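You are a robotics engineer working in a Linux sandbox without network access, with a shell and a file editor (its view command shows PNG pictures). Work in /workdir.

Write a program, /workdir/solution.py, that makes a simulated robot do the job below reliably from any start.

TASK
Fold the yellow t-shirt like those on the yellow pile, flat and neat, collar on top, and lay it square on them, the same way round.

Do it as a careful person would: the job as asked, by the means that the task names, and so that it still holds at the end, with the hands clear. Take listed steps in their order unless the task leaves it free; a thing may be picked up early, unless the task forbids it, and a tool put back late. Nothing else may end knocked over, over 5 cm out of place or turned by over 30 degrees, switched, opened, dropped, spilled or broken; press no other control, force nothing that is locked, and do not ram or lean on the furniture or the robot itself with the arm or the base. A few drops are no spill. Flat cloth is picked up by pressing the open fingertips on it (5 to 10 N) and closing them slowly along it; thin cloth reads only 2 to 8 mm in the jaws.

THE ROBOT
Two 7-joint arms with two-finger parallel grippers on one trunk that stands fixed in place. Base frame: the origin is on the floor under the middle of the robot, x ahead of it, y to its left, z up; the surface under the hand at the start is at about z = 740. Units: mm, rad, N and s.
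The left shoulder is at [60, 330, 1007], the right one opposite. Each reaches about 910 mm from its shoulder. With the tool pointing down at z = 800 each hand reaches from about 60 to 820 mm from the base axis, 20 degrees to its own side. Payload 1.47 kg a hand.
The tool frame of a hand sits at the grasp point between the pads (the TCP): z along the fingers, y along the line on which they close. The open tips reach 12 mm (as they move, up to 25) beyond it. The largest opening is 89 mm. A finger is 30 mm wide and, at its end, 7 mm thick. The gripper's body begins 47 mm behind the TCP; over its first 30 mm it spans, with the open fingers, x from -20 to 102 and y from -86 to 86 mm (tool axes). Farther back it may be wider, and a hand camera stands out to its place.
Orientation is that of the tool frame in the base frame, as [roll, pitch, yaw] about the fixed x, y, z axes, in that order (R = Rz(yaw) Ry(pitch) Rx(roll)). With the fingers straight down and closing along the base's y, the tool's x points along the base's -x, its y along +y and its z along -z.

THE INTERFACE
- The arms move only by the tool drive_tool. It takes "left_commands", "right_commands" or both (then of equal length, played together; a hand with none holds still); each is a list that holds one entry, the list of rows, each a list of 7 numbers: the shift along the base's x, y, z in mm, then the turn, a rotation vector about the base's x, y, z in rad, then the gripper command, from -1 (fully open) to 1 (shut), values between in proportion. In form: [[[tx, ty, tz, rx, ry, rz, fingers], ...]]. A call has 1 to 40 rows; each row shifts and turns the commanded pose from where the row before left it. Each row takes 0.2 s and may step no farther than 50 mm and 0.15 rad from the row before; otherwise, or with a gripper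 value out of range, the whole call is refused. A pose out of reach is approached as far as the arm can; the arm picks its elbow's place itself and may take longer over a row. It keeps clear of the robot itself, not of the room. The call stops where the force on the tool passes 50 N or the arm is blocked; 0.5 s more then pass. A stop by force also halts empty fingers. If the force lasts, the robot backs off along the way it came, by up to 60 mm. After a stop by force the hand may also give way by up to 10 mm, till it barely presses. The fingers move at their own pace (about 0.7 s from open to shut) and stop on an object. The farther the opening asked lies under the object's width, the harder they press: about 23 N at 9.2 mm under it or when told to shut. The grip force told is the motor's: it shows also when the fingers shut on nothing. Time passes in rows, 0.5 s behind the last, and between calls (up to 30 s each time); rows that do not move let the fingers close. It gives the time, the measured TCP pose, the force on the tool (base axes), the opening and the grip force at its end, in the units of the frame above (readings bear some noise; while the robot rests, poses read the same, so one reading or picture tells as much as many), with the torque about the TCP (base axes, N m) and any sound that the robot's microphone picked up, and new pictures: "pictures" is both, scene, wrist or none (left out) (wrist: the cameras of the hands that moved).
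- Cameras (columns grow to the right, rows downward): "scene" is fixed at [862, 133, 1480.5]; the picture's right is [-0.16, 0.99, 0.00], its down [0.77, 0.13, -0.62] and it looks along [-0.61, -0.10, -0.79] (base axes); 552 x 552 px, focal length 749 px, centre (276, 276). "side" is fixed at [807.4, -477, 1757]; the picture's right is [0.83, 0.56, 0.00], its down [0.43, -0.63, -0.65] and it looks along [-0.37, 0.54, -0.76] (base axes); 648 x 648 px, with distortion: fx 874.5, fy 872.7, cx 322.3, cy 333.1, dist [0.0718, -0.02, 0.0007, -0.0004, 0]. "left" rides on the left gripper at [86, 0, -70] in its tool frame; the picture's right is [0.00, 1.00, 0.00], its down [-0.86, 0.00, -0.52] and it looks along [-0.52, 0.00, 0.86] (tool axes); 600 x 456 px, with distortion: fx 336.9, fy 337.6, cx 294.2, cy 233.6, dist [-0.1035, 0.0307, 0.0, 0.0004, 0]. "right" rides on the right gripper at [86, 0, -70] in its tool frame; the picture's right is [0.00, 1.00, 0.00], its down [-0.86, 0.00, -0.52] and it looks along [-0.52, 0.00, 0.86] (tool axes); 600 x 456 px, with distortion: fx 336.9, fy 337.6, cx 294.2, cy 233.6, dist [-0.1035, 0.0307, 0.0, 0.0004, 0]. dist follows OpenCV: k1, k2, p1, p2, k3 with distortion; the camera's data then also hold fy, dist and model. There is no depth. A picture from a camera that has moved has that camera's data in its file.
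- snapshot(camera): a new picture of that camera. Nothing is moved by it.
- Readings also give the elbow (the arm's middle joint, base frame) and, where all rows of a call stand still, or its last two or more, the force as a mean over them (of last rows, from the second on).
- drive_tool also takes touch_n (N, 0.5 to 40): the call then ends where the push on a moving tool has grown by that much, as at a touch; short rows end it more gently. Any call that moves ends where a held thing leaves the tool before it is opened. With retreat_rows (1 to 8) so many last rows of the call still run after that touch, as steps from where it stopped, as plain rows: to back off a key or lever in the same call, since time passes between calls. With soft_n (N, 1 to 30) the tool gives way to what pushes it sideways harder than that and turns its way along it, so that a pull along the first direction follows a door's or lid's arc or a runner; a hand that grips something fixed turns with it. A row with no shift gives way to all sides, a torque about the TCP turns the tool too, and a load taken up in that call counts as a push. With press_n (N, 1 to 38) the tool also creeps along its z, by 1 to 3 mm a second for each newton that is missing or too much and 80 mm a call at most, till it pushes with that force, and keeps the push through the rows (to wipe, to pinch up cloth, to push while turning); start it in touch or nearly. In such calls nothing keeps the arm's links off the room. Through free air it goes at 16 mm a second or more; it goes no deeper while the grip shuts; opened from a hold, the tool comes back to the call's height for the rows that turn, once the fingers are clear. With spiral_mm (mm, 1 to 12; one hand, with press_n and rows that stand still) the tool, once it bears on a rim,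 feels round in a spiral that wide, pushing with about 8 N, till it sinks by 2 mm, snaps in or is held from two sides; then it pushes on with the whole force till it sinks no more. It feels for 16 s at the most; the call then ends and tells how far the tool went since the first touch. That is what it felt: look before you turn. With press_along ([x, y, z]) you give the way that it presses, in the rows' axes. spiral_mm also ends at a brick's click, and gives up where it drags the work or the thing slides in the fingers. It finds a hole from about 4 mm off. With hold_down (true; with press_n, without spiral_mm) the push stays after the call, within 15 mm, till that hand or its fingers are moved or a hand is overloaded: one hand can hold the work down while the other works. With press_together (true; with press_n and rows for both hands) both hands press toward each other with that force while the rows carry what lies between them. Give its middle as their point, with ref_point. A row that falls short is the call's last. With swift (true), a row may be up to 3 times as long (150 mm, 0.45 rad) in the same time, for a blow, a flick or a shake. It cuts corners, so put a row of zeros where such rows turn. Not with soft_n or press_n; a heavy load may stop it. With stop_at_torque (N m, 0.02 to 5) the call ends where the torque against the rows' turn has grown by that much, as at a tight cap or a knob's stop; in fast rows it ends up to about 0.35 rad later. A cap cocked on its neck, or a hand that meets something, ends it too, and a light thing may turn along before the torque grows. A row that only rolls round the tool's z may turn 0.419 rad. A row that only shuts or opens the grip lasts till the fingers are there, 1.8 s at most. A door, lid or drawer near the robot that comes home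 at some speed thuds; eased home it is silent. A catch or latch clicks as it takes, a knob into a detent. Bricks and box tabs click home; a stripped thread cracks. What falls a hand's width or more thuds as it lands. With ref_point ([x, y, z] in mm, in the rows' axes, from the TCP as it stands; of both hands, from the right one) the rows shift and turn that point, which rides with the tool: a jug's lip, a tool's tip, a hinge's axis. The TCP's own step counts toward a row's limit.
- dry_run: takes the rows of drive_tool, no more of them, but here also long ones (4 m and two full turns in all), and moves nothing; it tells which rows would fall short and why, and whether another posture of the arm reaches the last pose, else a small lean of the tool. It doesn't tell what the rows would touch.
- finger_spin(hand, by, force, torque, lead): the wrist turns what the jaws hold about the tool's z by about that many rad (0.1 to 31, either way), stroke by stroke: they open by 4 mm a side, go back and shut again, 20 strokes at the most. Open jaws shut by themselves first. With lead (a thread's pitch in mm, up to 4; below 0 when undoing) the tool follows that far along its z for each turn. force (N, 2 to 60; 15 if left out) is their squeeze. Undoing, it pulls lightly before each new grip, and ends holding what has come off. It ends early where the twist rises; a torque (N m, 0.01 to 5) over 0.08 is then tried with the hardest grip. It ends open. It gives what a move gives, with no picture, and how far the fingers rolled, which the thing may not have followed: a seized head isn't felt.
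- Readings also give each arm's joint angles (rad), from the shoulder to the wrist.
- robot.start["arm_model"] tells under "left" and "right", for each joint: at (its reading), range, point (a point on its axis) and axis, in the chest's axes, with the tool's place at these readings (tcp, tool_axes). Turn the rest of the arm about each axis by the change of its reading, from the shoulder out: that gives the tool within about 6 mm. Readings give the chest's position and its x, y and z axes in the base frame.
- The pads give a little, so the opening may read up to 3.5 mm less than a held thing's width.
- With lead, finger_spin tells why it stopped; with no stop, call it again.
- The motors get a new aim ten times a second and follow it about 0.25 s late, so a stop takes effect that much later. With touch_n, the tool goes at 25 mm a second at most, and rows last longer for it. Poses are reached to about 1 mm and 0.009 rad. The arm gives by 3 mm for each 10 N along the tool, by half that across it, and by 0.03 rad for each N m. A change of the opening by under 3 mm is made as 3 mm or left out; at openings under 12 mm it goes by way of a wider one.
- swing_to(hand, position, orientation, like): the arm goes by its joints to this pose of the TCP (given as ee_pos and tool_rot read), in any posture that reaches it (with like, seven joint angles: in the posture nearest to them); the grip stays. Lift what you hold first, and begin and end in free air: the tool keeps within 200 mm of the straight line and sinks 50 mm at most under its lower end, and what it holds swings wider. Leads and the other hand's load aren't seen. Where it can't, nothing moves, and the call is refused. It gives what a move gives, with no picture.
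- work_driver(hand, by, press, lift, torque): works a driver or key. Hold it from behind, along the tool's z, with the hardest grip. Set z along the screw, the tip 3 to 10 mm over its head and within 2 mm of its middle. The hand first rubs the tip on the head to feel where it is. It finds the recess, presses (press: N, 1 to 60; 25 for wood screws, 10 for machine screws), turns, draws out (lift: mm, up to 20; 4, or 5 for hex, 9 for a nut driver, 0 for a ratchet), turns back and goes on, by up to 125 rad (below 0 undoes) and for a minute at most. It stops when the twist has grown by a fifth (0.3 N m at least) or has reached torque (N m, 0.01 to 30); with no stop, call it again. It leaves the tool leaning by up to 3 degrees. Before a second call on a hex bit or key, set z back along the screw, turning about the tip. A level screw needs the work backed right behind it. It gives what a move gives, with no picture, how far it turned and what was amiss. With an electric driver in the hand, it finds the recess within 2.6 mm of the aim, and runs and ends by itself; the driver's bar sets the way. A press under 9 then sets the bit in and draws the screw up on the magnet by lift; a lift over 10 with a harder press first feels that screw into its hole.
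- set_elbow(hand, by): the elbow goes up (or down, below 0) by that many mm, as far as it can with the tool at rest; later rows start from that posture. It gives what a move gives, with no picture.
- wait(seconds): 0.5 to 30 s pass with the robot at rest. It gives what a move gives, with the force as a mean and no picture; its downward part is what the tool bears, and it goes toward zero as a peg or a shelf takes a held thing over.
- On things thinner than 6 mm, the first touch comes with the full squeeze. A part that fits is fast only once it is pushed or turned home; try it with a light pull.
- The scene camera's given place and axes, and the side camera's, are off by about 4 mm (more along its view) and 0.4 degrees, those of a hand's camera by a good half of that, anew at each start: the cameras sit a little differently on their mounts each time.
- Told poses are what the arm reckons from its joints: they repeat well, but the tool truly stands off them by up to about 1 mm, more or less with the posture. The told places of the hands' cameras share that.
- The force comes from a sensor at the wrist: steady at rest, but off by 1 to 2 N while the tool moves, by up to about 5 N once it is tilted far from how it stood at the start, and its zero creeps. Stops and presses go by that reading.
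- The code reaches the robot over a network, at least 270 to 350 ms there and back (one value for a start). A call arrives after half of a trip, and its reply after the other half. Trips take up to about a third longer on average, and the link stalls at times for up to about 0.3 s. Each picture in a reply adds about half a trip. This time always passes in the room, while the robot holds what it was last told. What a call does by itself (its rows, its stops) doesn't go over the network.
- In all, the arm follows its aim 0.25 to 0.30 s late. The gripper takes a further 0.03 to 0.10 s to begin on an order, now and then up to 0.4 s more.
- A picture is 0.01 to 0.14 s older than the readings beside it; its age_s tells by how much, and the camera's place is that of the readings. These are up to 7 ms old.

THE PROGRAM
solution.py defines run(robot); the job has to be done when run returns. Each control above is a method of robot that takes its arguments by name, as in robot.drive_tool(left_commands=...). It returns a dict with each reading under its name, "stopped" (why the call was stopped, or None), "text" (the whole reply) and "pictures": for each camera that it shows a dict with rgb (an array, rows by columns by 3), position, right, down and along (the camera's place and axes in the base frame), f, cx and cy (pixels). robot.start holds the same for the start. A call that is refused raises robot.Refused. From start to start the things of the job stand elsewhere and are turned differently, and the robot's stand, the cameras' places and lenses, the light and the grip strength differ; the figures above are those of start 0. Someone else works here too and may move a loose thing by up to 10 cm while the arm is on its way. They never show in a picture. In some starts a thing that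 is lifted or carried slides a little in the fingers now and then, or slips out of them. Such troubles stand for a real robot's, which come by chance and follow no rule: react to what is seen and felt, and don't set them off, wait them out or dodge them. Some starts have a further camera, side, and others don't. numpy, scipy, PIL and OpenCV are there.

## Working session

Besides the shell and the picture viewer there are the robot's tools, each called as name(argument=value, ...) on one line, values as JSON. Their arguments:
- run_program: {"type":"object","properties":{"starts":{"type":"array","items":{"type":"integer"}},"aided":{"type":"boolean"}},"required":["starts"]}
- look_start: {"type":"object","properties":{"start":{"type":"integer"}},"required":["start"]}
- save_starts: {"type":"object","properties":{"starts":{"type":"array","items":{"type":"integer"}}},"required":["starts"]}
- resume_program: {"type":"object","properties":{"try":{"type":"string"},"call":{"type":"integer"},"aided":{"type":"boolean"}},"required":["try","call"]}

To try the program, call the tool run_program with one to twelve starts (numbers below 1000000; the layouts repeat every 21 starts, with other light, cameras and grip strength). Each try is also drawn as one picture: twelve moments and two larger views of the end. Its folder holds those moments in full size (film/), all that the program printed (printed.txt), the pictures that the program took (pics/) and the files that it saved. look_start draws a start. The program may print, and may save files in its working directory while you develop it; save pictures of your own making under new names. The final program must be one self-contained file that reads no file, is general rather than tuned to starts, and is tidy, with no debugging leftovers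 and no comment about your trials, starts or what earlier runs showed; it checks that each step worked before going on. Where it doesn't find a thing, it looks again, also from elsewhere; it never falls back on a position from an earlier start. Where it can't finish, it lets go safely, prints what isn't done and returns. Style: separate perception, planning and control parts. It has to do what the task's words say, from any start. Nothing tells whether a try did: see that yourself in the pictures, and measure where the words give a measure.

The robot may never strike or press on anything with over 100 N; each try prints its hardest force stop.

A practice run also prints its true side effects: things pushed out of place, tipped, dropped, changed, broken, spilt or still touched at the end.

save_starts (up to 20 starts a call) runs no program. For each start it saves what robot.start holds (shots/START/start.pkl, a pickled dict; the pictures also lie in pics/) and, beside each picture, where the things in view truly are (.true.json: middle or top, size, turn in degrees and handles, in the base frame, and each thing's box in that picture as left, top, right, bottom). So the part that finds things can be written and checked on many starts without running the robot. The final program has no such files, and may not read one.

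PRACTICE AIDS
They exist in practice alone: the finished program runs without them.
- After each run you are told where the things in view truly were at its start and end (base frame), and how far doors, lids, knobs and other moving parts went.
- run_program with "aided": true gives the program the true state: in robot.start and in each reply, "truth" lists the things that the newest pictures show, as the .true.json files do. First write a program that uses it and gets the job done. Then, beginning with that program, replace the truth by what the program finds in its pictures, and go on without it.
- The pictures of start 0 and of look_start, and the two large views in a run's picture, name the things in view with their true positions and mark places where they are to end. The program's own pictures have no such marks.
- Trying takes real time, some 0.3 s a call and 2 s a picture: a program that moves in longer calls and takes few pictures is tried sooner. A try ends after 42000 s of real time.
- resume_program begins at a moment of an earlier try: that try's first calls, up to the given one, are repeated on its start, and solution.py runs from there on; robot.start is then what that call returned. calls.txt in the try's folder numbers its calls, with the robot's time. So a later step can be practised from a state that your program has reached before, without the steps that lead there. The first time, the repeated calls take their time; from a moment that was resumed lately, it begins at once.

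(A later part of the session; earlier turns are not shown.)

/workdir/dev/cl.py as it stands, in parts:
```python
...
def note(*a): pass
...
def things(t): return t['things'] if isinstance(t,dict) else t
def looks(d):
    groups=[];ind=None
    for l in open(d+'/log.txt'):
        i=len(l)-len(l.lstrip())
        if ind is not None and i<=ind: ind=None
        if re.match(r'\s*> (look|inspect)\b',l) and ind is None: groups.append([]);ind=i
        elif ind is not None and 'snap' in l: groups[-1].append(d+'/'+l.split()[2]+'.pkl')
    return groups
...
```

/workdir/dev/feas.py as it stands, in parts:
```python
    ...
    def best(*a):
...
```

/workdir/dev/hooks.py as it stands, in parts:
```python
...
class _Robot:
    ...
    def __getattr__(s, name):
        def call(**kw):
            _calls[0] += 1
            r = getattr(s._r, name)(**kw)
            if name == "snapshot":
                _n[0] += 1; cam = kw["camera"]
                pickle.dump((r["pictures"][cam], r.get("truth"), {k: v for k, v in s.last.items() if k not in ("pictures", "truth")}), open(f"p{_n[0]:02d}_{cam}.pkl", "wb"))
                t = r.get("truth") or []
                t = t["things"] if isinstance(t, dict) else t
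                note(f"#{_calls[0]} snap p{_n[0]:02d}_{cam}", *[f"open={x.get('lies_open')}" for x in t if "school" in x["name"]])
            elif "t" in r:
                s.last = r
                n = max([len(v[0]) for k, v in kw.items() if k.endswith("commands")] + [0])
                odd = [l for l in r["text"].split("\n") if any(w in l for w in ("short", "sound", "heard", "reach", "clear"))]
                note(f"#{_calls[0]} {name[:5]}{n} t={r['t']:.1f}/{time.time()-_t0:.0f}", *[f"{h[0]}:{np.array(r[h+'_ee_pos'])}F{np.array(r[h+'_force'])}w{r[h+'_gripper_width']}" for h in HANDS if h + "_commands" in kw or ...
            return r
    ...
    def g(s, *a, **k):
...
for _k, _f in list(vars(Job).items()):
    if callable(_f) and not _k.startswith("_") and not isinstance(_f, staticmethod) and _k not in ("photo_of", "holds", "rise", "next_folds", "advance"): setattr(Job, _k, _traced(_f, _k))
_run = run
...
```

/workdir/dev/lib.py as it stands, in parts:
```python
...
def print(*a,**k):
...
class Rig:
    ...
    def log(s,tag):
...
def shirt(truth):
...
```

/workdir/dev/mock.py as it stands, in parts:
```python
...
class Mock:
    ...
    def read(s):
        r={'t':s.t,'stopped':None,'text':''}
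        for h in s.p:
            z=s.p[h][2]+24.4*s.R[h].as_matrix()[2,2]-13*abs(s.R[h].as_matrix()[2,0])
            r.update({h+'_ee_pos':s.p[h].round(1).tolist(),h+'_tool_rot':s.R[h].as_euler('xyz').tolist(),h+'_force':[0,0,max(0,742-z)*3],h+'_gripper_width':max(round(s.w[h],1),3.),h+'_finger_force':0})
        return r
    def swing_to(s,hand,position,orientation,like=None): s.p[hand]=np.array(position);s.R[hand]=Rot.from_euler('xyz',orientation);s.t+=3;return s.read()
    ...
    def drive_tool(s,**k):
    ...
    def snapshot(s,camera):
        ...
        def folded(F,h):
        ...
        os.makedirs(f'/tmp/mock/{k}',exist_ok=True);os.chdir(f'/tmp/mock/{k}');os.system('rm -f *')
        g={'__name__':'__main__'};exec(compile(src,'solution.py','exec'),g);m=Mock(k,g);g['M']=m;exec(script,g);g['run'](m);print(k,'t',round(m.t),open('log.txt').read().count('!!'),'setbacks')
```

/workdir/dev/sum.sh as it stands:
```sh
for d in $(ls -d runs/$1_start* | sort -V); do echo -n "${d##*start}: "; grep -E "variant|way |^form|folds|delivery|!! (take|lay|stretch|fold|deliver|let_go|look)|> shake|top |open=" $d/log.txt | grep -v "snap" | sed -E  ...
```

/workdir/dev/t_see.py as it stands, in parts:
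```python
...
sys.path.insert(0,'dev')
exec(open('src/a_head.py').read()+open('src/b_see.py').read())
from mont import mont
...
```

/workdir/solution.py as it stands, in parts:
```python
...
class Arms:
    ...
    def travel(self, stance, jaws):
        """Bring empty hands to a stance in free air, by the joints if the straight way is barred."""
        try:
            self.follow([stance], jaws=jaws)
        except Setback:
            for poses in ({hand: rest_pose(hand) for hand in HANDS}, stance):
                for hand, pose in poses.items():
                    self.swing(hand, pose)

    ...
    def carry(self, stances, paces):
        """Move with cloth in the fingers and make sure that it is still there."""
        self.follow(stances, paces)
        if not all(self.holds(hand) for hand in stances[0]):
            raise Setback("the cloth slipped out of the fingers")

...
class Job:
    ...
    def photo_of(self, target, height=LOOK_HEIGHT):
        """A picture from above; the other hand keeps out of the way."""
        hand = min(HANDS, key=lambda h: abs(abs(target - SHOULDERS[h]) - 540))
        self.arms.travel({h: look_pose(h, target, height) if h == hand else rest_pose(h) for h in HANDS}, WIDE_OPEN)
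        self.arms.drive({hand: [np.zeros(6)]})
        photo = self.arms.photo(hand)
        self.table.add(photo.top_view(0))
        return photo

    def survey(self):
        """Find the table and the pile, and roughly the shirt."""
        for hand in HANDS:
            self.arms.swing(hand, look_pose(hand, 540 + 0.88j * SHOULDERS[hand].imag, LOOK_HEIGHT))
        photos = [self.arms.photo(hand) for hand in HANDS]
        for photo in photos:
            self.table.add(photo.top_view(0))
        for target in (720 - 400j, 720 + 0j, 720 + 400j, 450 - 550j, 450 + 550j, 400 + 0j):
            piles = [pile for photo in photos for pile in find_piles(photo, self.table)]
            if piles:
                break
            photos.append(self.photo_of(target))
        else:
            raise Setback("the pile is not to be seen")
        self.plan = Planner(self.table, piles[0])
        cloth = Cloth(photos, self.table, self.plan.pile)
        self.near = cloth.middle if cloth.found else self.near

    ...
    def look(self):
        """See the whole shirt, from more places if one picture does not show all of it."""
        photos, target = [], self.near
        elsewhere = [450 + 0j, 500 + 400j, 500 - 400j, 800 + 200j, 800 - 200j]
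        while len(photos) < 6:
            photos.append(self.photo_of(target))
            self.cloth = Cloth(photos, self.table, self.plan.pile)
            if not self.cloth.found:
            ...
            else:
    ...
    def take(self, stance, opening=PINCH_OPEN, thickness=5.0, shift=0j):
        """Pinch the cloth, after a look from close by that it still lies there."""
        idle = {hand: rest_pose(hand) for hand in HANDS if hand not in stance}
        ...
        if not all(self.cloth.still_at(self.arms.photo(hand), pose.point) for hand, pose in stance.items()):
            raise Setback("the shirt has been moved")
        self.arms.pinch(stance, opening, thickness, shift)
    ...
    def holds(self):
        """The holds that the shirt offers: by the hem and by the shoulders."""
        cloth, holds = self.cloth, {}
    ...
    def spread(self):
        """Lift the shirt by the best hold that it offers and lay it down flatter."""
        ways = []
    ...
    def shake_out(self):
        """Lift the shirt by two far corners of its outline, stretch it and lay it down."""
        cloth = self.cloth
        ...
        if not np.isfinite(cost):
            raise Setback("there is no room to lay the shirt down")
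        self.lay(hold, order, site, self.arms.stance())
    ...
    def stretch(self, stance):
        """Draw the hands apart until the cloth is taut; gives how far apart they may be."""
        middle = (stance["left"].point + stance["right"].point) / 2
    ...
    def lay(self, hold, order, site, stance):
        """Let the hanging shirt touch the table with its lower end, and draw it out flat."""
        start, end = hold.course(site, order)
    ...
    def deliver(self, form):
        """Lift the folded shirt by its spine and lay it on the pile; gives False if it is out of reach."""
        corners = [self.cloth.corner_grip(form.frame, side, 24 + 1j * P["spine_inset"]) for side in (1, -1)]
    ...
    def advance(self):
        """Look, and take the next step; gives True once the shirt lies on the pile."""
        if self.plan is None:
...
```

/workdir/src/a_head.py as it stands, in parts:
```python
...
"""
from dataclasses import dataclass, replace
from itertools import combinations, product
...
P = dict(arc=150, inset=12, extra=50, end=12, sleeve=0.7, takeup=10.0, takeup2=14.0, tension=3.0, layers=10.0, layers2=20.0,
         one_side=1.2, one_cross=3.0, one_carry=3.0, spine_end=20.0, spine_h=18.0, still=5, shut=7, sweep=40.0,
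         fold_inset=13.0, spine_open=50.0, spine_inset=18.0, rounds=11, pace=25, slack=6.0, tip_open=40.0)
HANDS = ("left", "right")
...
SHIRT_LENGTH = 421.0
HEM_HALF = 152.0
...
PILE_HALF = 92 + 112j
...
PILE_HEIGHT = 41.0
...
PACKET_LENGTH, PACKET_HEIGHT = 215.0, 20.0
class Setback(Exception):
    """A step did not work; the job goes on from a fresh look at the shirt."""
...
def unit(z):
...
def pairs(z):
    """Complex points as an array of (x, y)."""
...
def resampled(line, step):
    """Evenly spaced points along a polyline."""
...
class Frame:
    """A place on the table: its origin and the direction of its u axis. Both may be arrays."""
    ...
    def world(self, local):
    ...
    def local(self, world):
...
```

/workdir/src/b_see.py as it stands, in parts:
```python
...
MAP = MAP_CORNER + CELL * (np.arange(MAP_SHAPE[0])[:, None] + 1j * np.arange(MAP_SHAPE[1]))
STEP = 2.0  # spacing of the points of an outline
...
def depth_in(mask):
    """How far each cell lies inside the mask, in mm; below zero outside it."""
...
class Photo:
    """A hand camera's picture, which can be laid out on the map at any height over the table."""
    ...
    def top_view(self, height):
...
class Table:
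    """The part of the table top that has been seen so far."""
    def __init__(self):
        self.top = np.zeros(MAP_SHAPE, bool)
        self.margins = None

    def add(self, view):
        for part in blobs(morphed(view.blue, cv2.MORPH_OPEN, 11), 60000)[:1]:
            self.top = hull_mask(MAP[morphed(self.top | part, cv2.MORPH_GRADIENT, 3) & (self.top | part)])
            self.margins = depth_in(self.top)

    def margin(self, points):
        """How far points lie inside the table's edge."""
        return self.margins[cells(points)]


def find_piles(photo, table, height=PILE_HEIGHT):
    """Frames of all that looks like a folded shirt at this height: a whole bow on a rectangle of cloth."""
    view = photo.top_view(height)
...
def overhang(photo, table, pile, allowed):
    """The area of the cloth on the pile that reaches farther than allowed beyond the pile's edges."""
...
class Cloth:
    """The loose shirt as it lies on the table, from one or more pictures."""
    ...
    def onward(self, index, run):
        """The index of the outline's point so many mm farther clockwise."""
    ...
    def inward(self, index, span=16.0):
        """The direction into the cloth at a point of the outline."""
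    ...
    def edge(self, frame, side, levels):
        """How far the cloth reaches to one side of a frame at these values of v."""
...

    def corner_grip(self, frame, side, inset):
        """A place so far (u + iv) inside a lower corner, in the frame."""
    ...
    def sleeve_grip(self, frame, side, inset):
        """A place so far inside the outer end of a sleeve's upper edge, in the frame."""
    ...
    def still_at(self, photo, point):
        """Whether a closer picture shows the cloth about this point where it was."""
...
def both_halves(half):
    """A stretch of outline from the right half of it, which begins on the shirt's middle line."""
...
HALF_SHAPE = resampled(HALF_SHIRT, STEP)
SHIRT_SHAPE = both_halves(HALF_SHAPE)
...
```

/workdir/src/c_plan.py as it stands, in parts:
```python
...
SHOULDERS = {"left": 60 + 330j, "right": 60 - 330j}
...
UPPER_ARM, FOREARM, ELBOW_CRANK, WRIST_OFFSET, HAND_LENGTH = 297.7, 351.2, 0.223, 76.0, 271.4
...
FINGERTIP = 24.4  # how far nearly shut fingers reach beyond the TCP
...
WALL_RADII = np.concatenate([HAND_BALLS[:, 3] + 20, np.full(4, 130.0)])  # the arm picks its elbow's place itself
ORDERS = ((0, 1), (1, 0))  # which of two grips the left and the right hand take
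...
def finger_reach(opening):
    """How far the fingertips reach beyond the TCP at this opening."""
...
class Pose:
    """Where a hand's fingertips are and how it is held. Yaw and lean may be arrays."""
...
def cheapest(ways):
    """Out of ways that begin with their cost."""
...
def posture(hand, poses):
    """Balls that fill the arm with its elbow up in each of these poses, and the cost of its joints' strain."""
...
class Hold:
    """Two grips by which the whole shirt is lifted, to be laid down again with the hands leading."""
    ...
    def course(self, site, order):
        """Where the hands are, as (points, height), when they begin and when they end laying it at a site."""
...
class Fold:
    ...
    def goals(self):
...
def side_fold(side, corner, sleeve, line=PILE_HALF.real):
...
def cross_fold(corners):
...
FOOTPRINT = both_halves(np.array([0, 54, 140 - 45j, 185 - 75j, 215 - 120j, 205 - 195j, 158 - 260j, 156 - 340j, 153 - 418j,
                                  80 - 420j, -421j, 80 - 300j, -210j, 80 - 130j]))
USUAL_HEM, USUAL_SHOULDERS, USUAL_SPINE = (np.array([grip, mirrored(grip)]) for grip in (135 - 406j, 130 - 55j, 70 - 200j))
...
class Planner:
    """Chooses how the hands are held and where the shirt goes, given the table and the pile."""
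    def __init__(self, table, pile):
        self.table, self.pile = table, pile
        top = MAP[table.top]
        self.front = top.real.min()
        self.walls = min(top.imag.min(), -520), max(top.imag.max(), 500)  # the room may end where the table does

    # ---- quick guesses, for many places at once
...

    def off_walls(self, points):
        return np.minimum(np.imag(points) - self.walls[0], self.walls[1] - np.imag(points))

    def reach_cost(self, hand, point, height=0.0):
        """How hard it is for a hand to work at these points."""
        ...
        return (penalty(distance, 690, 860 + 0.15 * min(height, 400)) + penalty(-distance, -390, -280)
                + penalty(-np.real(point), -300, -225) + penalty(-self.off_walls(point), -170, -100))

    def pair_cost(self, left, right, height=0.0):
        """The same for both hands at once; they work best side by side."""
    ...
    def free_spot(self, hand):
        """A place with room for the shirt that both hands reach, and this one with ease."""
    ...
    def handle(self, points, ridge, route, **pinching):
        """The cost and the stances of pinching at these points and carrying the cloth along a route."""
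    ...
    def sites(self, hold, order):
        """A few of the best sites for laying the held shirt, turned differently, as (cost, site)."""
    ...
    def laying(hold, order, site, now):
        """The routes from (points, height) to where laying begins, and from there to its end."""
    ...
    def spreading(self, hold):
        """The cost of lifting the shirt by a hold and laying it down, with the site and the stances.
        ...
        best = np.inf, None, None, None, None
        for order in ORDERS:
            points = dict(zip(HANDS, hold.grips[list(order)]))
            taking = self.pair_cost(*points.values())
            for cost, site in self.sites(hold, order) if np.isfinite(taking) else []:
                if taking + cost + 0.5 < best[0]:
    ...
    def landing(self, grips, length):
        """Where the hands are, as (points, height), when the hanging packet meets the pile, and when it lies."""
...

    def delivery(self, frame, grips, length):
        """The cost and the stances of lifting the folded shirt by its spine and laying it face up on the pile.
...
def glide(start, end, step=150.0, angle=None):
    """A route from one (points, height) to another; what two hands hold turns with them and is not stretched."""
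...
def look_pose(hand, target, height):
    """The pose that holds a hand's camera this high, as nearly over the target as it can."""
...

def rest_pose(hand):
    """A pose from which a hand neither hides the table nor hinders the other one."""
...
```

View /workdir/view/a.png

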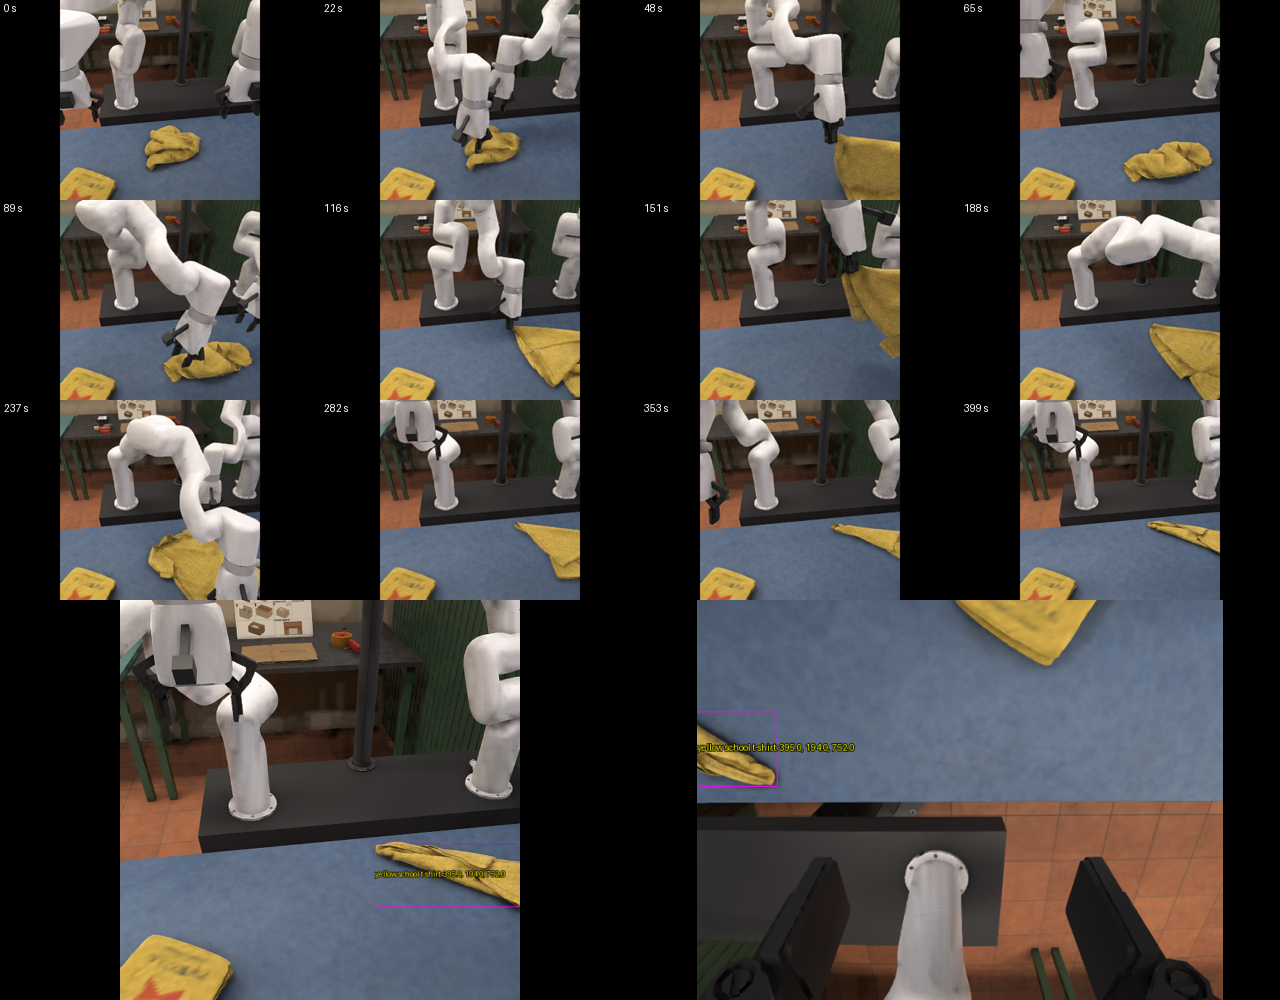

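```bash
cd /workdir; python - <<'E'
s=open('src/c_plan.py').read()
s=s.replace('''        top = MAP[table.top]
        self.front = top.real.min()
        self.walls = min(top.imag.min(), -520), max(top.imag.max(), 500)  # the room may end where the table does
''','')
s=s.replace('''    def off_walls(self, points):
        return np.minimum(np.imag(points) - self.walls[0], self.walls[1] - np.imag(points))

''','')
s=s.replace("self.off_walls(","self.table.off_walls(").replace("self.front","self.table.front").replace("self.walls","self.table.walls")
s=s.replace('''def rest_pose(hand):''','''def looking_hand(table, target, height):
    """The hand that looks down on a target best."""
    def cost(hand):
        pose = look_pose(hand, target, height)
        balls, _ = posture(hand, replace(pose, yaw=np.array([pose.yaw]), lean=np.array([pose.lean])))
        room = np.min(table.off_walls(1j * balls[..., 1]) - WALL_RADII)
        return abs(abs(target - SHOULDERS[hand]) - 540) + 4 * max(10 - room, 0)
    return min(HANDS, key=cost)


def rest_pose(hand):''')
open('src/c_plan.py','w').write(s)
s=open('src/b_see.py').read()
s=s.replace('''        self.margins = None

''','''        self.margins = depth_in(self.top)
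        self.front = 0.0
        self.walls = -500.0, 500.0  # as far as is known, the room may end there

''')
s=s.replace('''            self.margins = depth_in(self.top)

    def margin''','''            self.margins = depth_in(self.top)
            points = MAP[self.top]
            self.front = points.real.min()
            self.walls = min(points.imag.min(), self.walls[0]), max(points.imag.max(), self.walls[1])

    def off_walls(self, points):
        return np.minimum(np.imag(points) - self.walls[0], self.walls[1] - np.imag(points))

    def margin''')
open('src/b_see.py','w').write(s)
E
cat > src/d_ctrl.py <<'E'

# ======================================================================================
# Control
# ======================================================================================

WIDE_OPEN, PINCH_OPEN, SHUT = 89.0, 34.0, 0.0
PINCH_FORCE = 6.0
HOVER = 110.0
ELBOW_UP = [0.0, -0.3, 0.0, 1.3, 0.0, 1.2, 0.0]


class Arms:
    """Moves the hands through poses and reads their sensors."""

    def __init__(self, robot, table):
        self.robot, self.table, self.reading = robot, table, robot.start
        self.jaws = {hand: WIDE_OPEN for hand in HANDS}

    # ---- sensing

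    def tcp(self, hand):
        return np.array(self.reading[hand + "_ee_pos"], float)

    def axes(self, hand):
        return Rotation.from_euler("xyz", self.reading[hand + "_tool_rot"]).as_matrix()

    def tip(self, hand):
        return self.tcp(hand) + FINGERTIP * self.axes(hand)[:, 2]

    def pose(self, hand):
        axes, tip = self.axes(hand), self.tip(hand)
        lean = unit(complex(*axes[:2, 2])) * np.arccos(np.clip(-axes[2, 2], -1, 1))
        yaw = unit(complex(*Rotation.from_rotvec([-lean.imag, lean.real, 0]).apply(axes[:, 0])[:2]))
        level = Pose(complex(*tip[:2]), 0.0, yaw, lean)
        return Pose(level.point, tip[2] - level.tip(axes)[2], yaw, lean)

    def stance(self, hands=HANDS):
        return {hand: self.pose(hand) for hand in hands}

    def opening(self, hand):
        return self.reading[hand + "_gripper_width"]

    def holds(self, hand):
        return self.jaws[hand] == SHUT and self.opening(hand) > 0.7

    def swivel(self, hand):
        """How far the elbow stands to the left of the upright plane through shoulder and wrist."""
        wrist = complex(*(self.tip(hand) - HAND_LENGTH * self.axes(hand)[:, 2])[:2]) - SHOULDERS[hand]
        return np.imag((complex(*self.reading[hand + "_elbow"][:2]) - SHOULDERS[hand]) / unit(wrist))

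    def is_wound(self, hand):
        """Whether the upper arm or the forearm is twisted far about itself."""
        joints = self.reading[hand + "_joint angles"]
        return max(abs(joints[2]), abs(joints[4])) > 1.6

    def photo(self, hand):
        picture = self.robot.snapshot(camera=hand)["pictures"][hand]
        return Photo(picture, self.tcp(hand), self.axes(hand), self.opening(hand))

    # ---- moving

    def swing(self, hand, pose):
        """Go to a pose by the joints, ending with the elbow up and the wrist unwound."""
        axes = pose.axes()
        self.reading = self.robot.swing_to(hand=hand, position=(pose.tip(axes) - FINGERTIP * axes[:, 2]).tolist(),
                                           orientation=Rotation.from_matrix(axes).as_euler("xyz").tolist(), like=ELBOW_UP)
        if self.reading["stopped"]:
            raise Setback(f"a swing was stopped: {self.reading['stopped']}")

    def raise_elbows(self, hands):
        """Bring elbows back up that have sunk to the side."""
        for hand in hands:
            beside_wall = self.table.off_walls(1j * self.reading[hand + "_elbow"][1]) < 150
            if abs(self.swivel(hand)) > (40 if beside_wall else 110):
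                note("swivel", float(self.swivel(hand)))
                self.reading = self.robot.set_elbow(hand=hand, by=120)
                note("swivel", float(self.swivel(hand)))

    def drive(self, rows, **options):
        """Play rows of (shift, turn) for each hand, with the jaws as they are set; gives why they were stopped."""
        by_wall = any(self.table.off_walls(SHOULDERS[hand]) < 260 and abs(self.pose(hand).point.imag) > 0 for hand in rows if hand == "left")
        count = 10 if by_wall and not options else 40
        for first in range(0, len(next(iter(rows.values()))), count):
            self.raise_elbows(rows)
            commands = {hand + "_commands": [[[*map(float, row), command(self.jaws[hand])] for row in steps[first:first + count]]]
                        for hand, steps in rows.items()}
            self.reading = self.robot.drive_tool(**commands, **options)
            if self.reading["stopped"]:
                break
        return self.reading["stopped"]

    def rows_through(self, stances, paces):
        """Rows that lead the fingertips straight from stance to stance, so many mm in each row."""
        now = {hand: (self.tip(hand), self.axes(hand)) for hand in stances[0]}
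        rows = {hand: [] for hand in now}
        for stance, pace in zip(stances, np.broadcast_to(paces, len(stances))):
            goal = {hand: (pose.tip(pose.axes()), pose.axes()) for hand, pose in stance.items()}
            shifts = {hand: goal[hand][0] - now[hand][0] for hand in now}
            turns = {hand: Rotation.from_matrix(goal[hand][1] @ now[hand][1].T).as_rotvec() for hand in now}
            count = max(int(np.ceil(max(np.linalg.norm(shifts[hand]) / pace, np.linalg.norm(turns[hand]) / 0.14, 0.1))) for hand in now)
            for hand, (tip, axes) in now.items():
                shares = np.linspace(0, 1, count + 1)[:, None]
                tcps = tip + shares * shifts[hand] - FINGERTIP * Rotation.from_rotvec(shares * turns[hand]).apply(axes[:, 2])
                rows[hand] += [np.append(shift, turns[hand] / count) for shift in np.diff(tcps, axis=0)]
            now = goal
        return rows

    def follow(self, stances, paces=45.0, jaws=None, touch=None):
        """Move through stances; with touch, gives whether that force ended the move early."""
        if jaws is not None:
            self.jaws.update({hand: jaws for hand in stances[0]})
        stopped = self.drive(self.rows_through(stances, paces), **({"touch_n": touch} if touch else {}))
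        if stopped and touch:
            return True
        if stopped:
            raise Setback(f"a move was stopped: {stopped}")
        for hand, pose in stances[-1].items():
            if np.linalg.norm(pose.tip(pose.axes()) - self.tip(hand)) > 15:
                raise Setback(f"the {hand} hand fell short of its goal")
        return False

    def travel(self, stance, jaws):
        """Bring empty hands to a stance in free air, by the joints if the straight way is barred."""
        try:
            self.follow([stance], jaws=jaws)
        except Setback:
            for poses in ({hand: rest_pose(hand) for hand in HANDS}, stance):
                for hand, pose in poses.items():
                    self.swing(hand, pose)
        for hand, pose in stance.items():
            if self.is_wound(hand):
                with suppress(self.robot.Refused):
                    self.swing(hand, pose)

    # ---- handling cloth

    def pinch(self, stance, opening, thickness, shift=0j):
        """From above, press the open fingertips on the cloth and shut them, shifting the hands meanwhile."""
        self.follow([raised(stance, thickness + 45)], jaws=opening)
        self.follow([raised(stance, thickness)], 10, touch=10)
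        openings = np.concatenate([np.full(P["still"], opening), np.linspace(opening, SHUT, P["shut"] + 1)[1:]])
        shifts = -np.diff(openings, prepend=opening) / opening * shift
        rises = np.diff(np.maximum.accumulate(finger_reach(openings)), prepend=finger_reach(opening)) * P["rise"]
        rows = [np.column_stack([pairs(shifts), rises, np.zeros((len(rises), 3)), command(openings)]).tolist()]
        self.jaws.update({hand: SHUT for hand in stance})
        self.reading = self.robot.drive_tool(**{hand + "_commands": rows for hand in stance}, press_n=PINCH_FORCE, press_along=[0, 0, -1])
        if self.reading["stopped"] or not all(self.holds(hand) for hand in stance):
            raise Setback("a pinch took no cloth")

    def carry(self, stances, paces):
        """Move with cloth in the fingers and make sure that it is still there."""
        self.follow(stances, paces)
        if not all(self.holds(hand) for hand in stances[0]):
            raise Setback("the cloth slipped out of the fingers")

    def release(self, stance, away=0j):
        """Open the fingers, stroke what they held flat in the given direction and lift them."""
        with suppress(Setback):
            self.follow([raised(stance, 0, away * 0.5 * PINCH_OPEN)], 6, jaws=PINCH_OPEN)
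            self.follow([raised(stance, 2, away * P["sweep"]), raised(stance, 30, away * (P["sweep"] + 8)),
                         raised(stance, HOVER, away * (P["sweep"] + 8))], [12, 20, 45])
        self.lift(stance)

    def lift(self, hands):
        """Open these hands and raise them, a little towards their shoulders, until they are clear of the table's things."""
        for hand in hands:
            pose = self.pose(hand)
            if self.jaws[hand] == SHUT:
                self.jaws[hand] = PINCH_OPEN
                self.drive({hand: [np.zeros(6)]})
            if pose.height < HOVER - 10:
                with suppress(Setback):
                    self.follow([raised({hand: pose}, 25), raised({hand: pose}, HOVER + 20 - pose.height, 25 * unit(SHOULDERS[hand] - pose.point))], 20)


def command(opening):
    return 1 - 2 * opening / WIDE_OPEN


def raised(stance, by, shift=0j):
    return {hand: Pose(pose.point + shift, pose.height + by, pose.yaw, pose.lean) for hand, pose in stance.items()}

E
python - <<'E'
s=open('/workdir/src/d_ctrl.py').read()
s=s.replace('''        by_wall = any(self.table.off_walls(SHOULDERS[hand]) < 260 and abs(self.pose(hand).point.imag) > 0 for hand in rows if hand == "left")
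        count = 10 if by_wall and not options else 40
''','''        by_wall = any(self.table.off_walls(SHOULDERS[hand]) < 260 for hand in rows)
        count = P["chunk"] if by_wall and not options else 40  # short calls let the elbows be watched
''')
open('/workdir/src/d_ctrl.py','w').write(s)
h=open('/workdir/src/a_head.py').read()
h=h.replace("from dataclasses","from contextlib import suppress\nfrom dataclasses").replace("tip_open=40.0","tip_open=40.0, rise=1.0, chunk=10")
open('/workdir/src/a_head.py','w').write(h)
E
cat > src/e_job.py <<'E'

# ======================================================================================
# The job
# ======================================================================================

LOOK_HEIGHT, CLOSE_HEIGHT = 570.0, 440.0
SHOULDER_ARC, NECK_ARC = 150.0, 72.0  # how far from the middle of the neck the upper edge is taken


class Job:
    """Looks at the shirt, takes the step that its state calls for, and looks again."""

    def __init__(self, robot):
        self.table = Table()
        self.arms = Arms(robot, self.table)
        self.plan = None
        self.cloth = None
        self.near = 550 + 100j  # where to look for the shirt
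        self.meant = None       # the form that the last fold was to give
        self.passes = []        # the holds by which the shirt has been spread
        self.last_grips = []    # where the hands last laid it down
        self.setbacks = 0       # in a row

    # ---- looking

    def photo_of(self, target, height=LOOK_HEIGHT):
        """A picture from above; the other hand keeps out of the way."""
        hand = looking_hand(self.table, target, height)
        self.arms.travel({h: look_pose(h, target, height) if h == hand else rest_pose(h) for h in HANDS}, WIDE_OPEN)
        self.arms.drive({hand: [np.zeros(6)]})
        photo = self.arms.photo(hand)
        self.table.add(photo.top_view(0))
        return photo

    def survey(self):
        """Find the table and the pile, and roughly the shirt."""
        for hand in HANDS:
            self.arms.swing(hand, look_pose(hand, 540 + 0.88j * SHOULDERS[hand].imag, LOOK_HEIGHT))
        photos = [self.arms.photo(hand) for hand in HANDS]
        for photo in photos:
            self.table.add(photo.top_view(0))
        for target in (720 - 400j, 720 + 0j, 720 + 400j, 450 - 550j, 450 + 550j, 400 + 0j):
            piles = [pile for photo in photos for pile in find_piles(photo, self.table)]
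            if piles:
                break
            photos.append(self.photo_of(target))
        else:
            raise Setback("the pile is not to be seen")
        self.plan = Planner(self.table, piles[0])
        cloth = Cloth(photos, self.table, self.plan.pile)
        self.near = cloth.middle if cloth.found else self.near

    def pile_in(self, photo):
        """The pile as this picture shows it, or None."""
        return next((pile for pile in find_piles(photo, self.table) if abs(pile.origin - self.plan.pile.origin) < 140), None)

    def find_pile(self):
        """Look at the pile again, as it may have been moved; gives False if something covers it."""
        for height in (CLOSE_HEIGHT, LOOK_HEIGHT):
            pile = self.pile_in(self.photo_of(self.plan.pile.origin, height))
            if pile is not None:
                self.plan.pile = pile
                return True
        return False

    def look(self):
        """See the whole shirt, from more places if one picture does not show all of it."""
        photos, target = [], self.near
        elsewhere = [450 + 0j, 500 + 400j, 500 - 400j, 800 + 200j, 800 - 200j]
        while len(photos) < 6:
            photos.append(self.photo_of(target))
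            self.cloth = Cloth(photos, self.table, self.plan.pile)
            if not self.cloth.found:
                target = elsewhere[(len(photos) - 1) % len(elsewhere)]
            elif len(self.cloth.unseen) >= 5:
                target = (self.cloth.unseen[len(self.cloth.unseen) // 2] + self.cloth.middle) / 2
            else:
                break
        if self.cloth.found:
            self.near = self.cloth.middle

    # ---- taking hold and letting go

    def inset(self):
        """How far inside its edge the cloth is taken; it varies after a setback."""
        return P["fold_inset"] + 6.0 * (self.setbacks % 3)

    def hover(self, stance, opening):
        idle = {hand: rest_pose(hand) for hand in HANDS if hand not in stance}
        self.arms.travel({**raised(stance, HOVER + 60), **idle}, opening)
        self.arms.follow([raised(stance, HOVER)])

    def take(self, stance, opening=PINCH_OPEN, thickness=5.0, shift=0j):
        """Pinch the cloth, after a look from close by that it still lies there."""
        self.hover(stance, opening)
        if not all(self.cloth.still_at(self.arms.photo(hand), pose.point) for hand, pose in stance.items()):
            raise Setback("the shirt has been moved")
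        self.arms.pinch(stance, opening, thickness, shift)

    def put_down(self, hand):
        """Lay what one hand holds on a free part of the table."""
        pose, spot = self.arms.pose(hand), self.plan.free_spot(hand)
        along = 1j * unit(spot - SHOULDERS[hand]) * np.sign(SHOULDERS[hand].imag)
        above = {hand: spot - 100 * along}, 430.0
        route = [({hand: pose.point}, max(pose.height, 200.0), 1)]
        route += glide(route[0][:2], above) + glide(above, ({hand: spot + 100 * along}, 50.0))
        self.near, self.meant = spot, None
        _, stances = self.plan.carry({hand: pose}, route)
        if stances:
            self.arms.follow(stances, 35)
        self.arms.lift([hand])

    def let_go(self):
        """Put down whatever still hangs in the fingers, and lift the open hands."""
        holding = [hand for hand in HANDS if self.arms.holds(hand) and self.arms.pose(hand).height > 130][:1]
        others = [hand for hand in HANDS if hand not in holding]
        with suppress(Setback, self.arms.robot.Refused):
            self.arms.lift(others)
            for hand in holding:
                self.arms.follow([{other: rest_pose(other) for other in others}])
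                self.put_down(hand)
        with suppress(Setback, self.arms.robot.Refused):
            self.arms.lift(HANDS)

    def fetch(self, points, height=0.0):
        """Take the shirt with one hand at whichever of these points suits best, and put it on a free spot."""
        cost, stance = cheapest(self.plan.pinch({hand: point}, {hand: unit(point - SHOULDERS[hand])}, height)
                                for hand in HANDS for point in points)
        if not np.isfinite(cost):
            raise Setback("the shirt is out of reach")
        self.hover(stance, P["tip_open"])
        self.arms.pinch(stance, P["tip_open"], 25.0)
        self.put_down(*stance)

    # ---- spreading

    def holds(self):
        """The holds that the shirt offers: by the hem and by the shoulders."""
        cloth, holds = self.cloth, {}
        sides = np.array([-1, 1] if cloth.print_area > 300 else [1, -1])
        hem, neck = cloth.hem(), cloth.neck()
        if hem is not None:
            grips = np.array(hem) + unit(hem[0] - hem[1]) * (np.array([-1, 1]) * (self.inset() + 5) + 1j * self.inset())
            half = min(HEM_HALF - self.inset() - 5, abs(grips[0] - grips[1]) / 2 + 8) + P["slack"] / 2
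            length = SHIRT_LENGTH - self.inset() - 2
            holds["hem"] = Hold(grips, sides * half - 1j * length, -1j, length, FOOTPRINT, USUAL_SHOULDERS)
        if neck is not None:
            arc = NECK_ARC if self.meant and self.meant.folded else P["arc"]
            index, at = cloth.onward(neck, np.array([arc, -arc])), int(arc / STEP)
            place = HALF_SHAPE[at] - 1j * self.inset() * unit(HALF_SHAPE[at + 5] - HALF_SHAPE[at - 5])
            holds["shoulders"] = Hold(cloth.along(index) + self.inset() * cloth.inward(index),
                                      sides * (place.real + P["slack"] / 2) + 1j * place.imag, 1j,
                                      SHIRT_LENGTH + place.imag, FOOTPRINT, USUAL_HEM)
        return holds

    def spread(self):
        """Lift the shirt by the best hold that it offers and lay it down flatter."""
        ways = []
        for name, hold in self.holds().items():
            if self.passes[-3:] != 3 * [name]:
                cost, *way = self.plan.spreading(hold)
                note("way", name, cost, way[0])
                ways.append((cost + 6 * (self.passes[-1:] == [name]), name, hold, *way))
        if not any(np.isfinite(way[0]) for way in ways):
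            return self.shake_out()
        _, name, hold, site, stance, flight, descent = cheapest(ways)
        self.take(stance)
        self.passes.append(name)
        self.lay(hold, site, flight, descent)

    def far_tips(self):
        """The stances that take and lift two far corners of the outline, other than those just laid down; or None."""
        cloth, plan = self.cloth, self.plan
        tips = cloth.along(cloth.tips(0.55))
        bulk = [np.sum(np.abs(MAP[cloth.mask] - tip) < 40) for tip in tips]
        grips = tips + (self.inset() + 2) * unit(cloth.middle - tips)
        just_held = [any(abs(tip - grip) < 80 for grip in self.last_grips) for tip in tips]
        ways = []
        for i, j in combinations(range(len(tips)), 2):
            span = abs(grips[i] - grips[j])
            merit = span + 0.05 * (bulk[i] + bulk[j]) - 200 * (just_held[i] and just_held[j])
            ways += [(plan.pair_cost(*grips[list(order)]) * 15 - merit, span, dict(zip(HANDS, grips[list(order)])))
                     for order in ((i, j), (j, i)) if span > 150]
        for _, span, points in sorted((way for way in ways if np.isfinite(way[0])), key=lambda way: way[0])[:8]:
            rise = plan.rise(points, span, 420.0)
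            apart = plan.rise(points, 440.0, 420.0)[-1][:2]
            _, stances = plan.handle(points, unit(points["left"] - points["right"]), rise + [(*apart, 1)])
            if stances:
                return stances[:-1]
        return None

    def shake_out(self):
        """Lift the shirt by two far corners of its outline, stretch it and lay it down."""
        stances = self.far_tips()
        if stances is None:
            return self.fetch(self.cloth.inner_points())
        self.take(stances[0], P["tip_open"], 8.0)
        self.passes.append("tips")
        self.meant = None
        self.arms.carry(stances[1:], 35)
        half = self.stretch(stances[-1]) / 2
        outline = both_halves(np.array([25j, half / 2 + 25j, half + 35 + 25j, half + 10 - 100j, half - 220j, 110 - 350j, -350j, 90 - 170j]))
        hold, stance = Hold(None, np.array([half, -half]), 1j, 350.0, outline), self.arms.stance()
        now = {hand: pose.point for hand, pose in stance.items()}, stance["left"].height
        ways = [(np.inf, None, None, None)]
        for cost, site in self.plan.sites(hold, ORDERS[0]) + self.plan.sites(hold, ORDERS[1]):
            for order in ORDERS:
                start, end = hold.course(site, order)
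                if np.isfinite(self.plan.pair_cost(*end[0].values())) and cost < cheapest(ways)[0]:
                    approach, descent = self.plan.laying(hold, order, site, now)
                    effort, stances = self.plan.carry(stance, approach + descent)
                    ways.append((cost + effort, site, stances[:len(approach)], stances[len(approach):]))
        cost, site, flight, descent = cheapest(ways)
        note("tips", cost, site)
        if not np.isfinite(cost):
            raise Setback("there is no room to lay the shirt down")
        self.lay(hold, site, flight, descent)

    def stretch(self, stance):
        """Draw the hands apart until the cloth is taut; gives how far apart they may be."""
        middle = (stance["left"].point + stance["right"].point) / 2
        apart = {"left": raised(stance, 0, middle + 255j - stance["left"].point)["left"],
                 "right": raised(stance, 0, middle - 255j - stance["right"].point)["right"]}
        taut = self.arms.follow([apart], 5, touch=2.4)
        if not all(self.arms.holds(hand) for hand in HANDS):
            raise Setback("the cloth slipped out of the fingers")
        return abs(self.arms.pose("left").point - self.arms.pose("right").point) - (14 if taut else 0)

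    def lay(self, hold, site, flight, descent):
        """Let the hanging shirt touch the table with its lower end, and draw it out flat."""
        self.near, self.meant = site.world(hold.footprint.mean()), None
        self.arms.carry(flight + descent, [35] * len(flight) + [P["pace"]] * len(descent))
        self.arms.release(descent[-1], site.turn * hold.lead)
        self.last_grips = [pose.point for pose in descent[-1].values()]

    # ---- folding

    def next_folds(self, form):
        """The folds that may come next, with the forms that they give."""
        cloth, frame, inset = self.cloth, form.frame, self.inset()
        if len(form.folded) == 2:
            return [(cross_fold([cloth.corner_grip(frame, side, 20 + 1j * inset) for side in (1, -1)]), form)]
        line = PILE_HALF.real + np.clip(sum(PILE_HALF.real - reach for reach in form.folded.values()) * 0.6, -8, 8)
        return [(side_fold(side, cloth.corner_grip(frame, side, inset + 18j), cloth.sleeve_grip(frame, side, inset + 3), line),
                 replace(form, folded={**form.folded, side: line})) for side in (1, -1) if side not in form.folded]

    def fold(self, form):
        """Make the next fold; gives False if the hands cannot make all that are next where the shirt lies."""
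        ways = [(*self.plan.fold(fold, form.frame), fold, meant) for fold, meant in self.next_folds(form)]
        note("folds", [way[0] for way in ways], [len(way[1]) for way in ways])
        cost, strokes, fold, meant = max(ways, key=lambda way: way[0])
        if not np.isfinite(cost):
            return False
        note("grips", fold.grips, fold.goals())
        across = form.frame.turn * fold.across
        for stances in strokes:
            self.take(stances[0], thickness=fold.layers / 2, shift=across * PINCH_OPEN / 2)
            self.meant = meant
            self.arms.carry(stances[1:], 15)
            self.arms.release(stances[-1], across)
        return True

    # ---- laying it on the pile

    def deliver(self, form):
        """Lift the folded shirt by its spine and lay it on the pile; gives False if it is out of reach."""
        corners = np.array([self.cloth.corner_grip(form.frame, side, 24 + 1j * (self.inset() + 5)) for side in (1, -1)])
        middle = (form.folded[1] - form.folded[-1]) / 2
        frame = Frame(form.frame.world(middle), form.frame.turn)
        choices = [dict(zip(HANDS, corners - middle))] + [{hand: 1j * corners.imag.mean()} for hand in HANDS]
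        ways = [(*self.plan.delivery(frame, grips, form.length), grips) for grips in choices]
        note("delivery", [way[0] for way in ways])
        cost, pinch, flight, descent, grips = cheapest(ways)
        if not np.isfinite(cost):
            return False
        self.take(pinch[0], P["spine_open"], PACKET_HEIGHT)
        self.arms.carry(flight, 30)
        self.meant = None
        if self.pile_moved(grips):
            now = {hand: pose.point for hand, pose in flight[-1].items()}, self.plan.landing(grips, form.length)[0][1]
            route = glide(now, self.plan.landing(grips, form.length)[0]) + self.plan.descent(grips, form.length)
            _, descent = self.plan.carry(flight[-1], route)
            if not descent:
                raise Setback("the pile has been moved out of reach")
        self.arms.carry(descent, 15)
        self.arms.release(descent[-1], -1j * self.plan.pile.turn)
        return True

    def pile_moved(self, hands):
        """Whether the cameras of the hands that hang over the pile see it in a new place."""
        piles = [pile for pile in (self.pile_in(self.arms.photo(hand)) for hand in hands) if pile is not None]
        note("piles", [self.plan.pile.local(pile.origin) for pile in piles])
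        moved = bool(piles) and all(abs(pile.origin - self.plan.pile.origin) > 12 for pile in piles)
        if moved:
            self.plan.pile = Frame(np.mean([pile.origin for pile in piles]), unit(np.mean([pile.turn for pile in piles])))
        return moved

    def lies_on_pile(self):
        """Whether the shirt on top of the pile shows its print in the right place and keeps within the edges."""
        pile = self.plan.pile
        for height in (CLOSE_HEIGHT, LOOK_HEIGHT):
            photo = self.photo_of(pile.origin, height)
            for top in find_piles(photo, self.table, PILE_HEIGHT + PACKET_HEIGHT):
                off, askew = pile.local(top.origin), np.angle(top.turn / pile.turn)
                note("top", off, float(np.degrees(askew)), [overhang(photo, self.table, pile, a) for a in (5, 10, 15, 20)])
                if max(abs(off.real), abs(off.imag)) < 24 and abs(askew) < 0.2 and overhang(photo, self.table, pile, 22) < 200:
                    return True
        return False

    def take_off_pile(self):
        self.fetch(self.plan.pile.world(np.array([0, 50j, -50j])), PILE_HEIGHT)

    # ---- one step after the other

    def advance(self):
        """Look, and take the next step; gives True once the shirt lies on the pile."""
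        if self.plan is None:
            self.survey()
        self.find_pile()
        self.look()
        if not self.cloth.found:
            self.take_off_pile()
            return False
        form = self.cloth.form(self.meant) if self.setbacks < 4 else None
        note("form", *([form.frame, form.length, str({k: round(float(v)) for k, v in form.folded.items()})] if form else []))
        if form is not None and form.doubled:
            if self.deliver(form):
                if self.lies_on_pile() or P.get("halt"):
                    return True
                self.take_off_pile()
                return False
        elif form is not None and self.fold(form):
            return False
        if self.meant is not None and P.get("halt"):
            return True
        if self.setbacks % 6 == 5:
            self.fetch(self.cloth.inner_points())
        else:
            self.spread()
        return False


def run(robot):
    job = Job(robot)
    for _ in range(P["rounds"]):
        try:
            if job.advance():
                print("Done: the shirt lies folded on the pile.")
                return
            job.setbacks = 0
        except (Setback, robot.Refused) as trouble:
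            print("Setback:", trouble)
            job.setbacks += 1
            job.let_go()
    print("Not done: the shirt does not lie folded on the pile.")
E
python - <<'E'
s=open('/workdir/src/b_see.py').read()
s=s.replace('''    def corner_grip(self''','''    def inner_points(self):
        """Places all round the cloth, a little inside its edge."""
        index = np.arange(0, len(self.outline), max(len(self.outline) // 10, 1))
        return self.along(index) + 25 * self.inward(index)

    def corner_grip(self''')
open('/workdir/src/b_see.py','w').write(s)
s=open('/workdir/src/e_job.py').read()
s=s.replace('''        for cost, site in self.plan.sites(hold, ORDERS[0]) + self.plan.sites(hold, ORDERS[1]):
            for order in ORDERS:
                start, end = hold.course(site, order)
                if np.isfinite(self.plan.pair_cost(*end[0].values())) and cost < cheapest(ways)[0]:
''','''        for order in ORDERS:
            for cost, site in self.plan.sites(hold, order):
                if cost < cheapest(ways)[0]:
''')
open('/workdir/src/e_job.py','w').write(s)
s=open('/workdir/dev/hooks.py').read()
s=s.replace('("photo_of", "holds", "rise", "next_folds", "advance")','("photo_of", "holds", "inset", "pile_in", "hover", "far_tips", "next_folds", "advance", "lay")')
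s=s.replace("(look|inspect)","(look|lies_on_pile)")
s=s.replace('''F{np.array(r[h+'_force'])}w{r[h+'_gripper_width']}"''','''F{np.array(r[h+'_force'])}w{r[h+'_gripper_width']} J{np.array(r[h+'_joint angles'])[[2,4,5,6]]} ey{r[h+'_elbow'][1]:.0f}"''')
open('/workdir/dev/hooks.py','w').write(s)
s=open('/workdir/dev/mock.py').read()
s=s.replace("h+'_finger_force':0})","h+'_finger_force':0,h+'_joint angles':[0]*7,h+'_elbow':[60,330 if h=='left' else -330,1300]})")
s=s.replace("g['run'](m);print(k,'t',round(m.t)","import time;t0=time.time();g['run'](m);print(k,'cpu',round(time.time()-t0),'t',round(m.t)")
open('/workdir/dev/mock.py','w').write(s)
E
sed -i 's/(look|inspect)/(look|inspect|lies_on_pile)/' dev/cl.py dev/sheet.py
cat > dev/mock_script.py <<'E'
_lay=Job.lay;_F=[None]
def lay(self,hold,site,flight,descent):
    _lay(self,hold,site,flight,descent)
    if hold.grips is None:
        s=np.sign(site.local(descent[-1]['left'].point).real)
        F=Frame(-s*190-190j,np.exp(1j*s*1.9))
        M.poly=site.world(F.world(np.append(SHIRT_SHAPE[190:-190:4],-330j)));M.bow=Frame(site.world(F.origin),site.turn*F.turn) if s<0 else None
    else:
        drooped=both_halves(np.append(HALF_SHAPE[:95:2],[200-110j,195-190j,157-200j,153-418j,-421j]))
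        if hold.lead==1j: drooped=np.where(np.abs(drooped.real)<60,drooped.real-14j,drooped) if False else drooped
        M.poly=site.world(drooped);_F[0]=site;M.bow=None;M.flat=hold.lead==-1j
Job.lay=lay
_form=Cloth.form
Cloth.form=lambda s,m:_form(s,m) if getattr(M,'flat',False) else None
_fold=Job.fold
def fold(self,form):
    _rel=Arms.release;got=[]
    Arms.release=lambda s,st,away=0j:(got.append(away),_rel(s,st,away))
    r=_fold(self,form);Arms.release=_rel
    if r:
        a=got[0]/_F[0].turn;l=_F[0].local(M.poly)
        l=resampled(np.append(l,l[0]),5)
        if abs(a.imag)>.5: l=l.real+1j*np.maximum(l.imag,-215)
        elif a.real>0: l=np.maximum(l.real,-92)+1j*l.imag
        else: l=np.minimum(l.real,92)+1j*l.imag
        M.poly=_F[0].world(l)
    return r
Job.fold=fold
_del=Job.deliver
def deliver(self,form):
    r=_del(self,form)
    if r: M.packet=M.pile;M.poly=None
    return r
Job.deliver=deliver
E
cat > dev/msum.sh <<'E'
for k in ${@:-$(seq 0 19)}; do echo -n "$k: "; grep -E "way |tips |folds|delivery|!!|Error|> fetch|top " /tmp/mock/$k/log.txt | sed -E 's/^ +//; s/way //; s/shoulders/sh/; s/delivery /d/; s/folds /f/; s/([0-9]\.[0-9])[0-9]+/\1/g' | tr '\n' ';' | cut -c1-400; echo; done
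E
echo 'def variant(robot): P["rounds"]=8' > dev/v0.py; bash dev/build.sh dev/v0.py; (python dev/mock.py 7 12 & python dev/mock.py 19 17; wait); bash dev/msum.sh 7 12 19 17
```

```text
1487 solution.py
Setback: there is no room to lay the shirt down
Setback: there is no room to lay the shirt down
Setback: there is no room to lay the shirt down
Setback: there is no room to lay the shirt down
Not done: the shirt does not lie folded on the pile.
19 cpu 5 t 325 8 setbacks
Done: the shirt lies folded on the pile.
17 cpu 6 t 258 0 setbacks
Done: the shirt lies folded on the pile.
7 cpu 7 t 248 0 setbacks
Setback: there is no room to lay the shirt down
Setback: there is no room to lay the shirt down
Setback: there is no room to lay the shirt down
Setback: there is no room to lay the shirt down
Setback: there is no room to lay the shirt down
Setback: there is no room to lay the shirt down
Setback: there is no room to lay the shirt down
Not done: the shirt does not lie folded on the pile.
12 cpu 6 t 369 14 setbacks
7: tips 0.5 F[(385,210) 82];hem 5.4 F[(550,-90) -173];sh 3.2 F[(355,300) 53];hem 1.9 F[(415,330) 38];sh 1.7 F[(355,300) 53];f[1.3 0.5] [2 1];f[0.6] [1];f[1.7] [1];d[1.2 3.5 3.1];top (-0.2,0.1) 0.8 [0.0 0.0 0.0 0.0];

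12: tips inf None;!! shake_out Setback('there is no room to lay the shirt down');!! spread Setback('there is no room to lay the shirt down');tips inf None;!! shake_out Setback('there is no room to lay the shirt down');!! spread Setback('there is no room to lay the shirt down');tips inf None;!! shake_out Setback('there is no room to lay the shirt down');!! spread Setback('there is no room to lay the sh

19: tips inf None;!! shake_out Setback('there is no room to lay the shirt down');!! spread Setback('there is no room to lay the shirt down');> fetch arr(11,);tips inf None;!! shake_out Setback('there is no room to lay the shirt down');!! spread Setback('there is no room to lay the shirt down');> fetch arr(11,);tips inf None;!! shake_out Setback('there is no room to lay the shirt down');!! spread Setba

17: tips 0.6 F[(427,0) 90];hem 2.4 F[(412,-255) 150];sh 2.2 F[(322,-180) 128];hem 1.6 F[(412,-255) 150];sh 1.1 F[(322,-180) 128];f[0.4 0.7] [1 1];f[0.4] [1];f[1.8] [1];d[inf inf 3.1];top (0.4,-0.1) -1.7 [0.0 0.0 0.0 0.0];
solution.py:144: RuntimeWarning: overflow encountered in multiply
  return CELL * np.where(mask, inner - 0.5, 0.5 - outer)
solution.py:144: RuntimeWarning: overflow encountered in multiply
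  return CELL * np.where(mask, inner - 0.5, 0.5 - outer)
solution.py:144: RuntimeWarning: overflow encountered in multiply
  return CELL * np.where(mask, inner - 0.5, 0.5 - outer)
solution.py:144: RuntimeWarning: overflow encountered in multiply
  return CELL * np.where(mask, inner - 0.5, 0.5 - outer)
```

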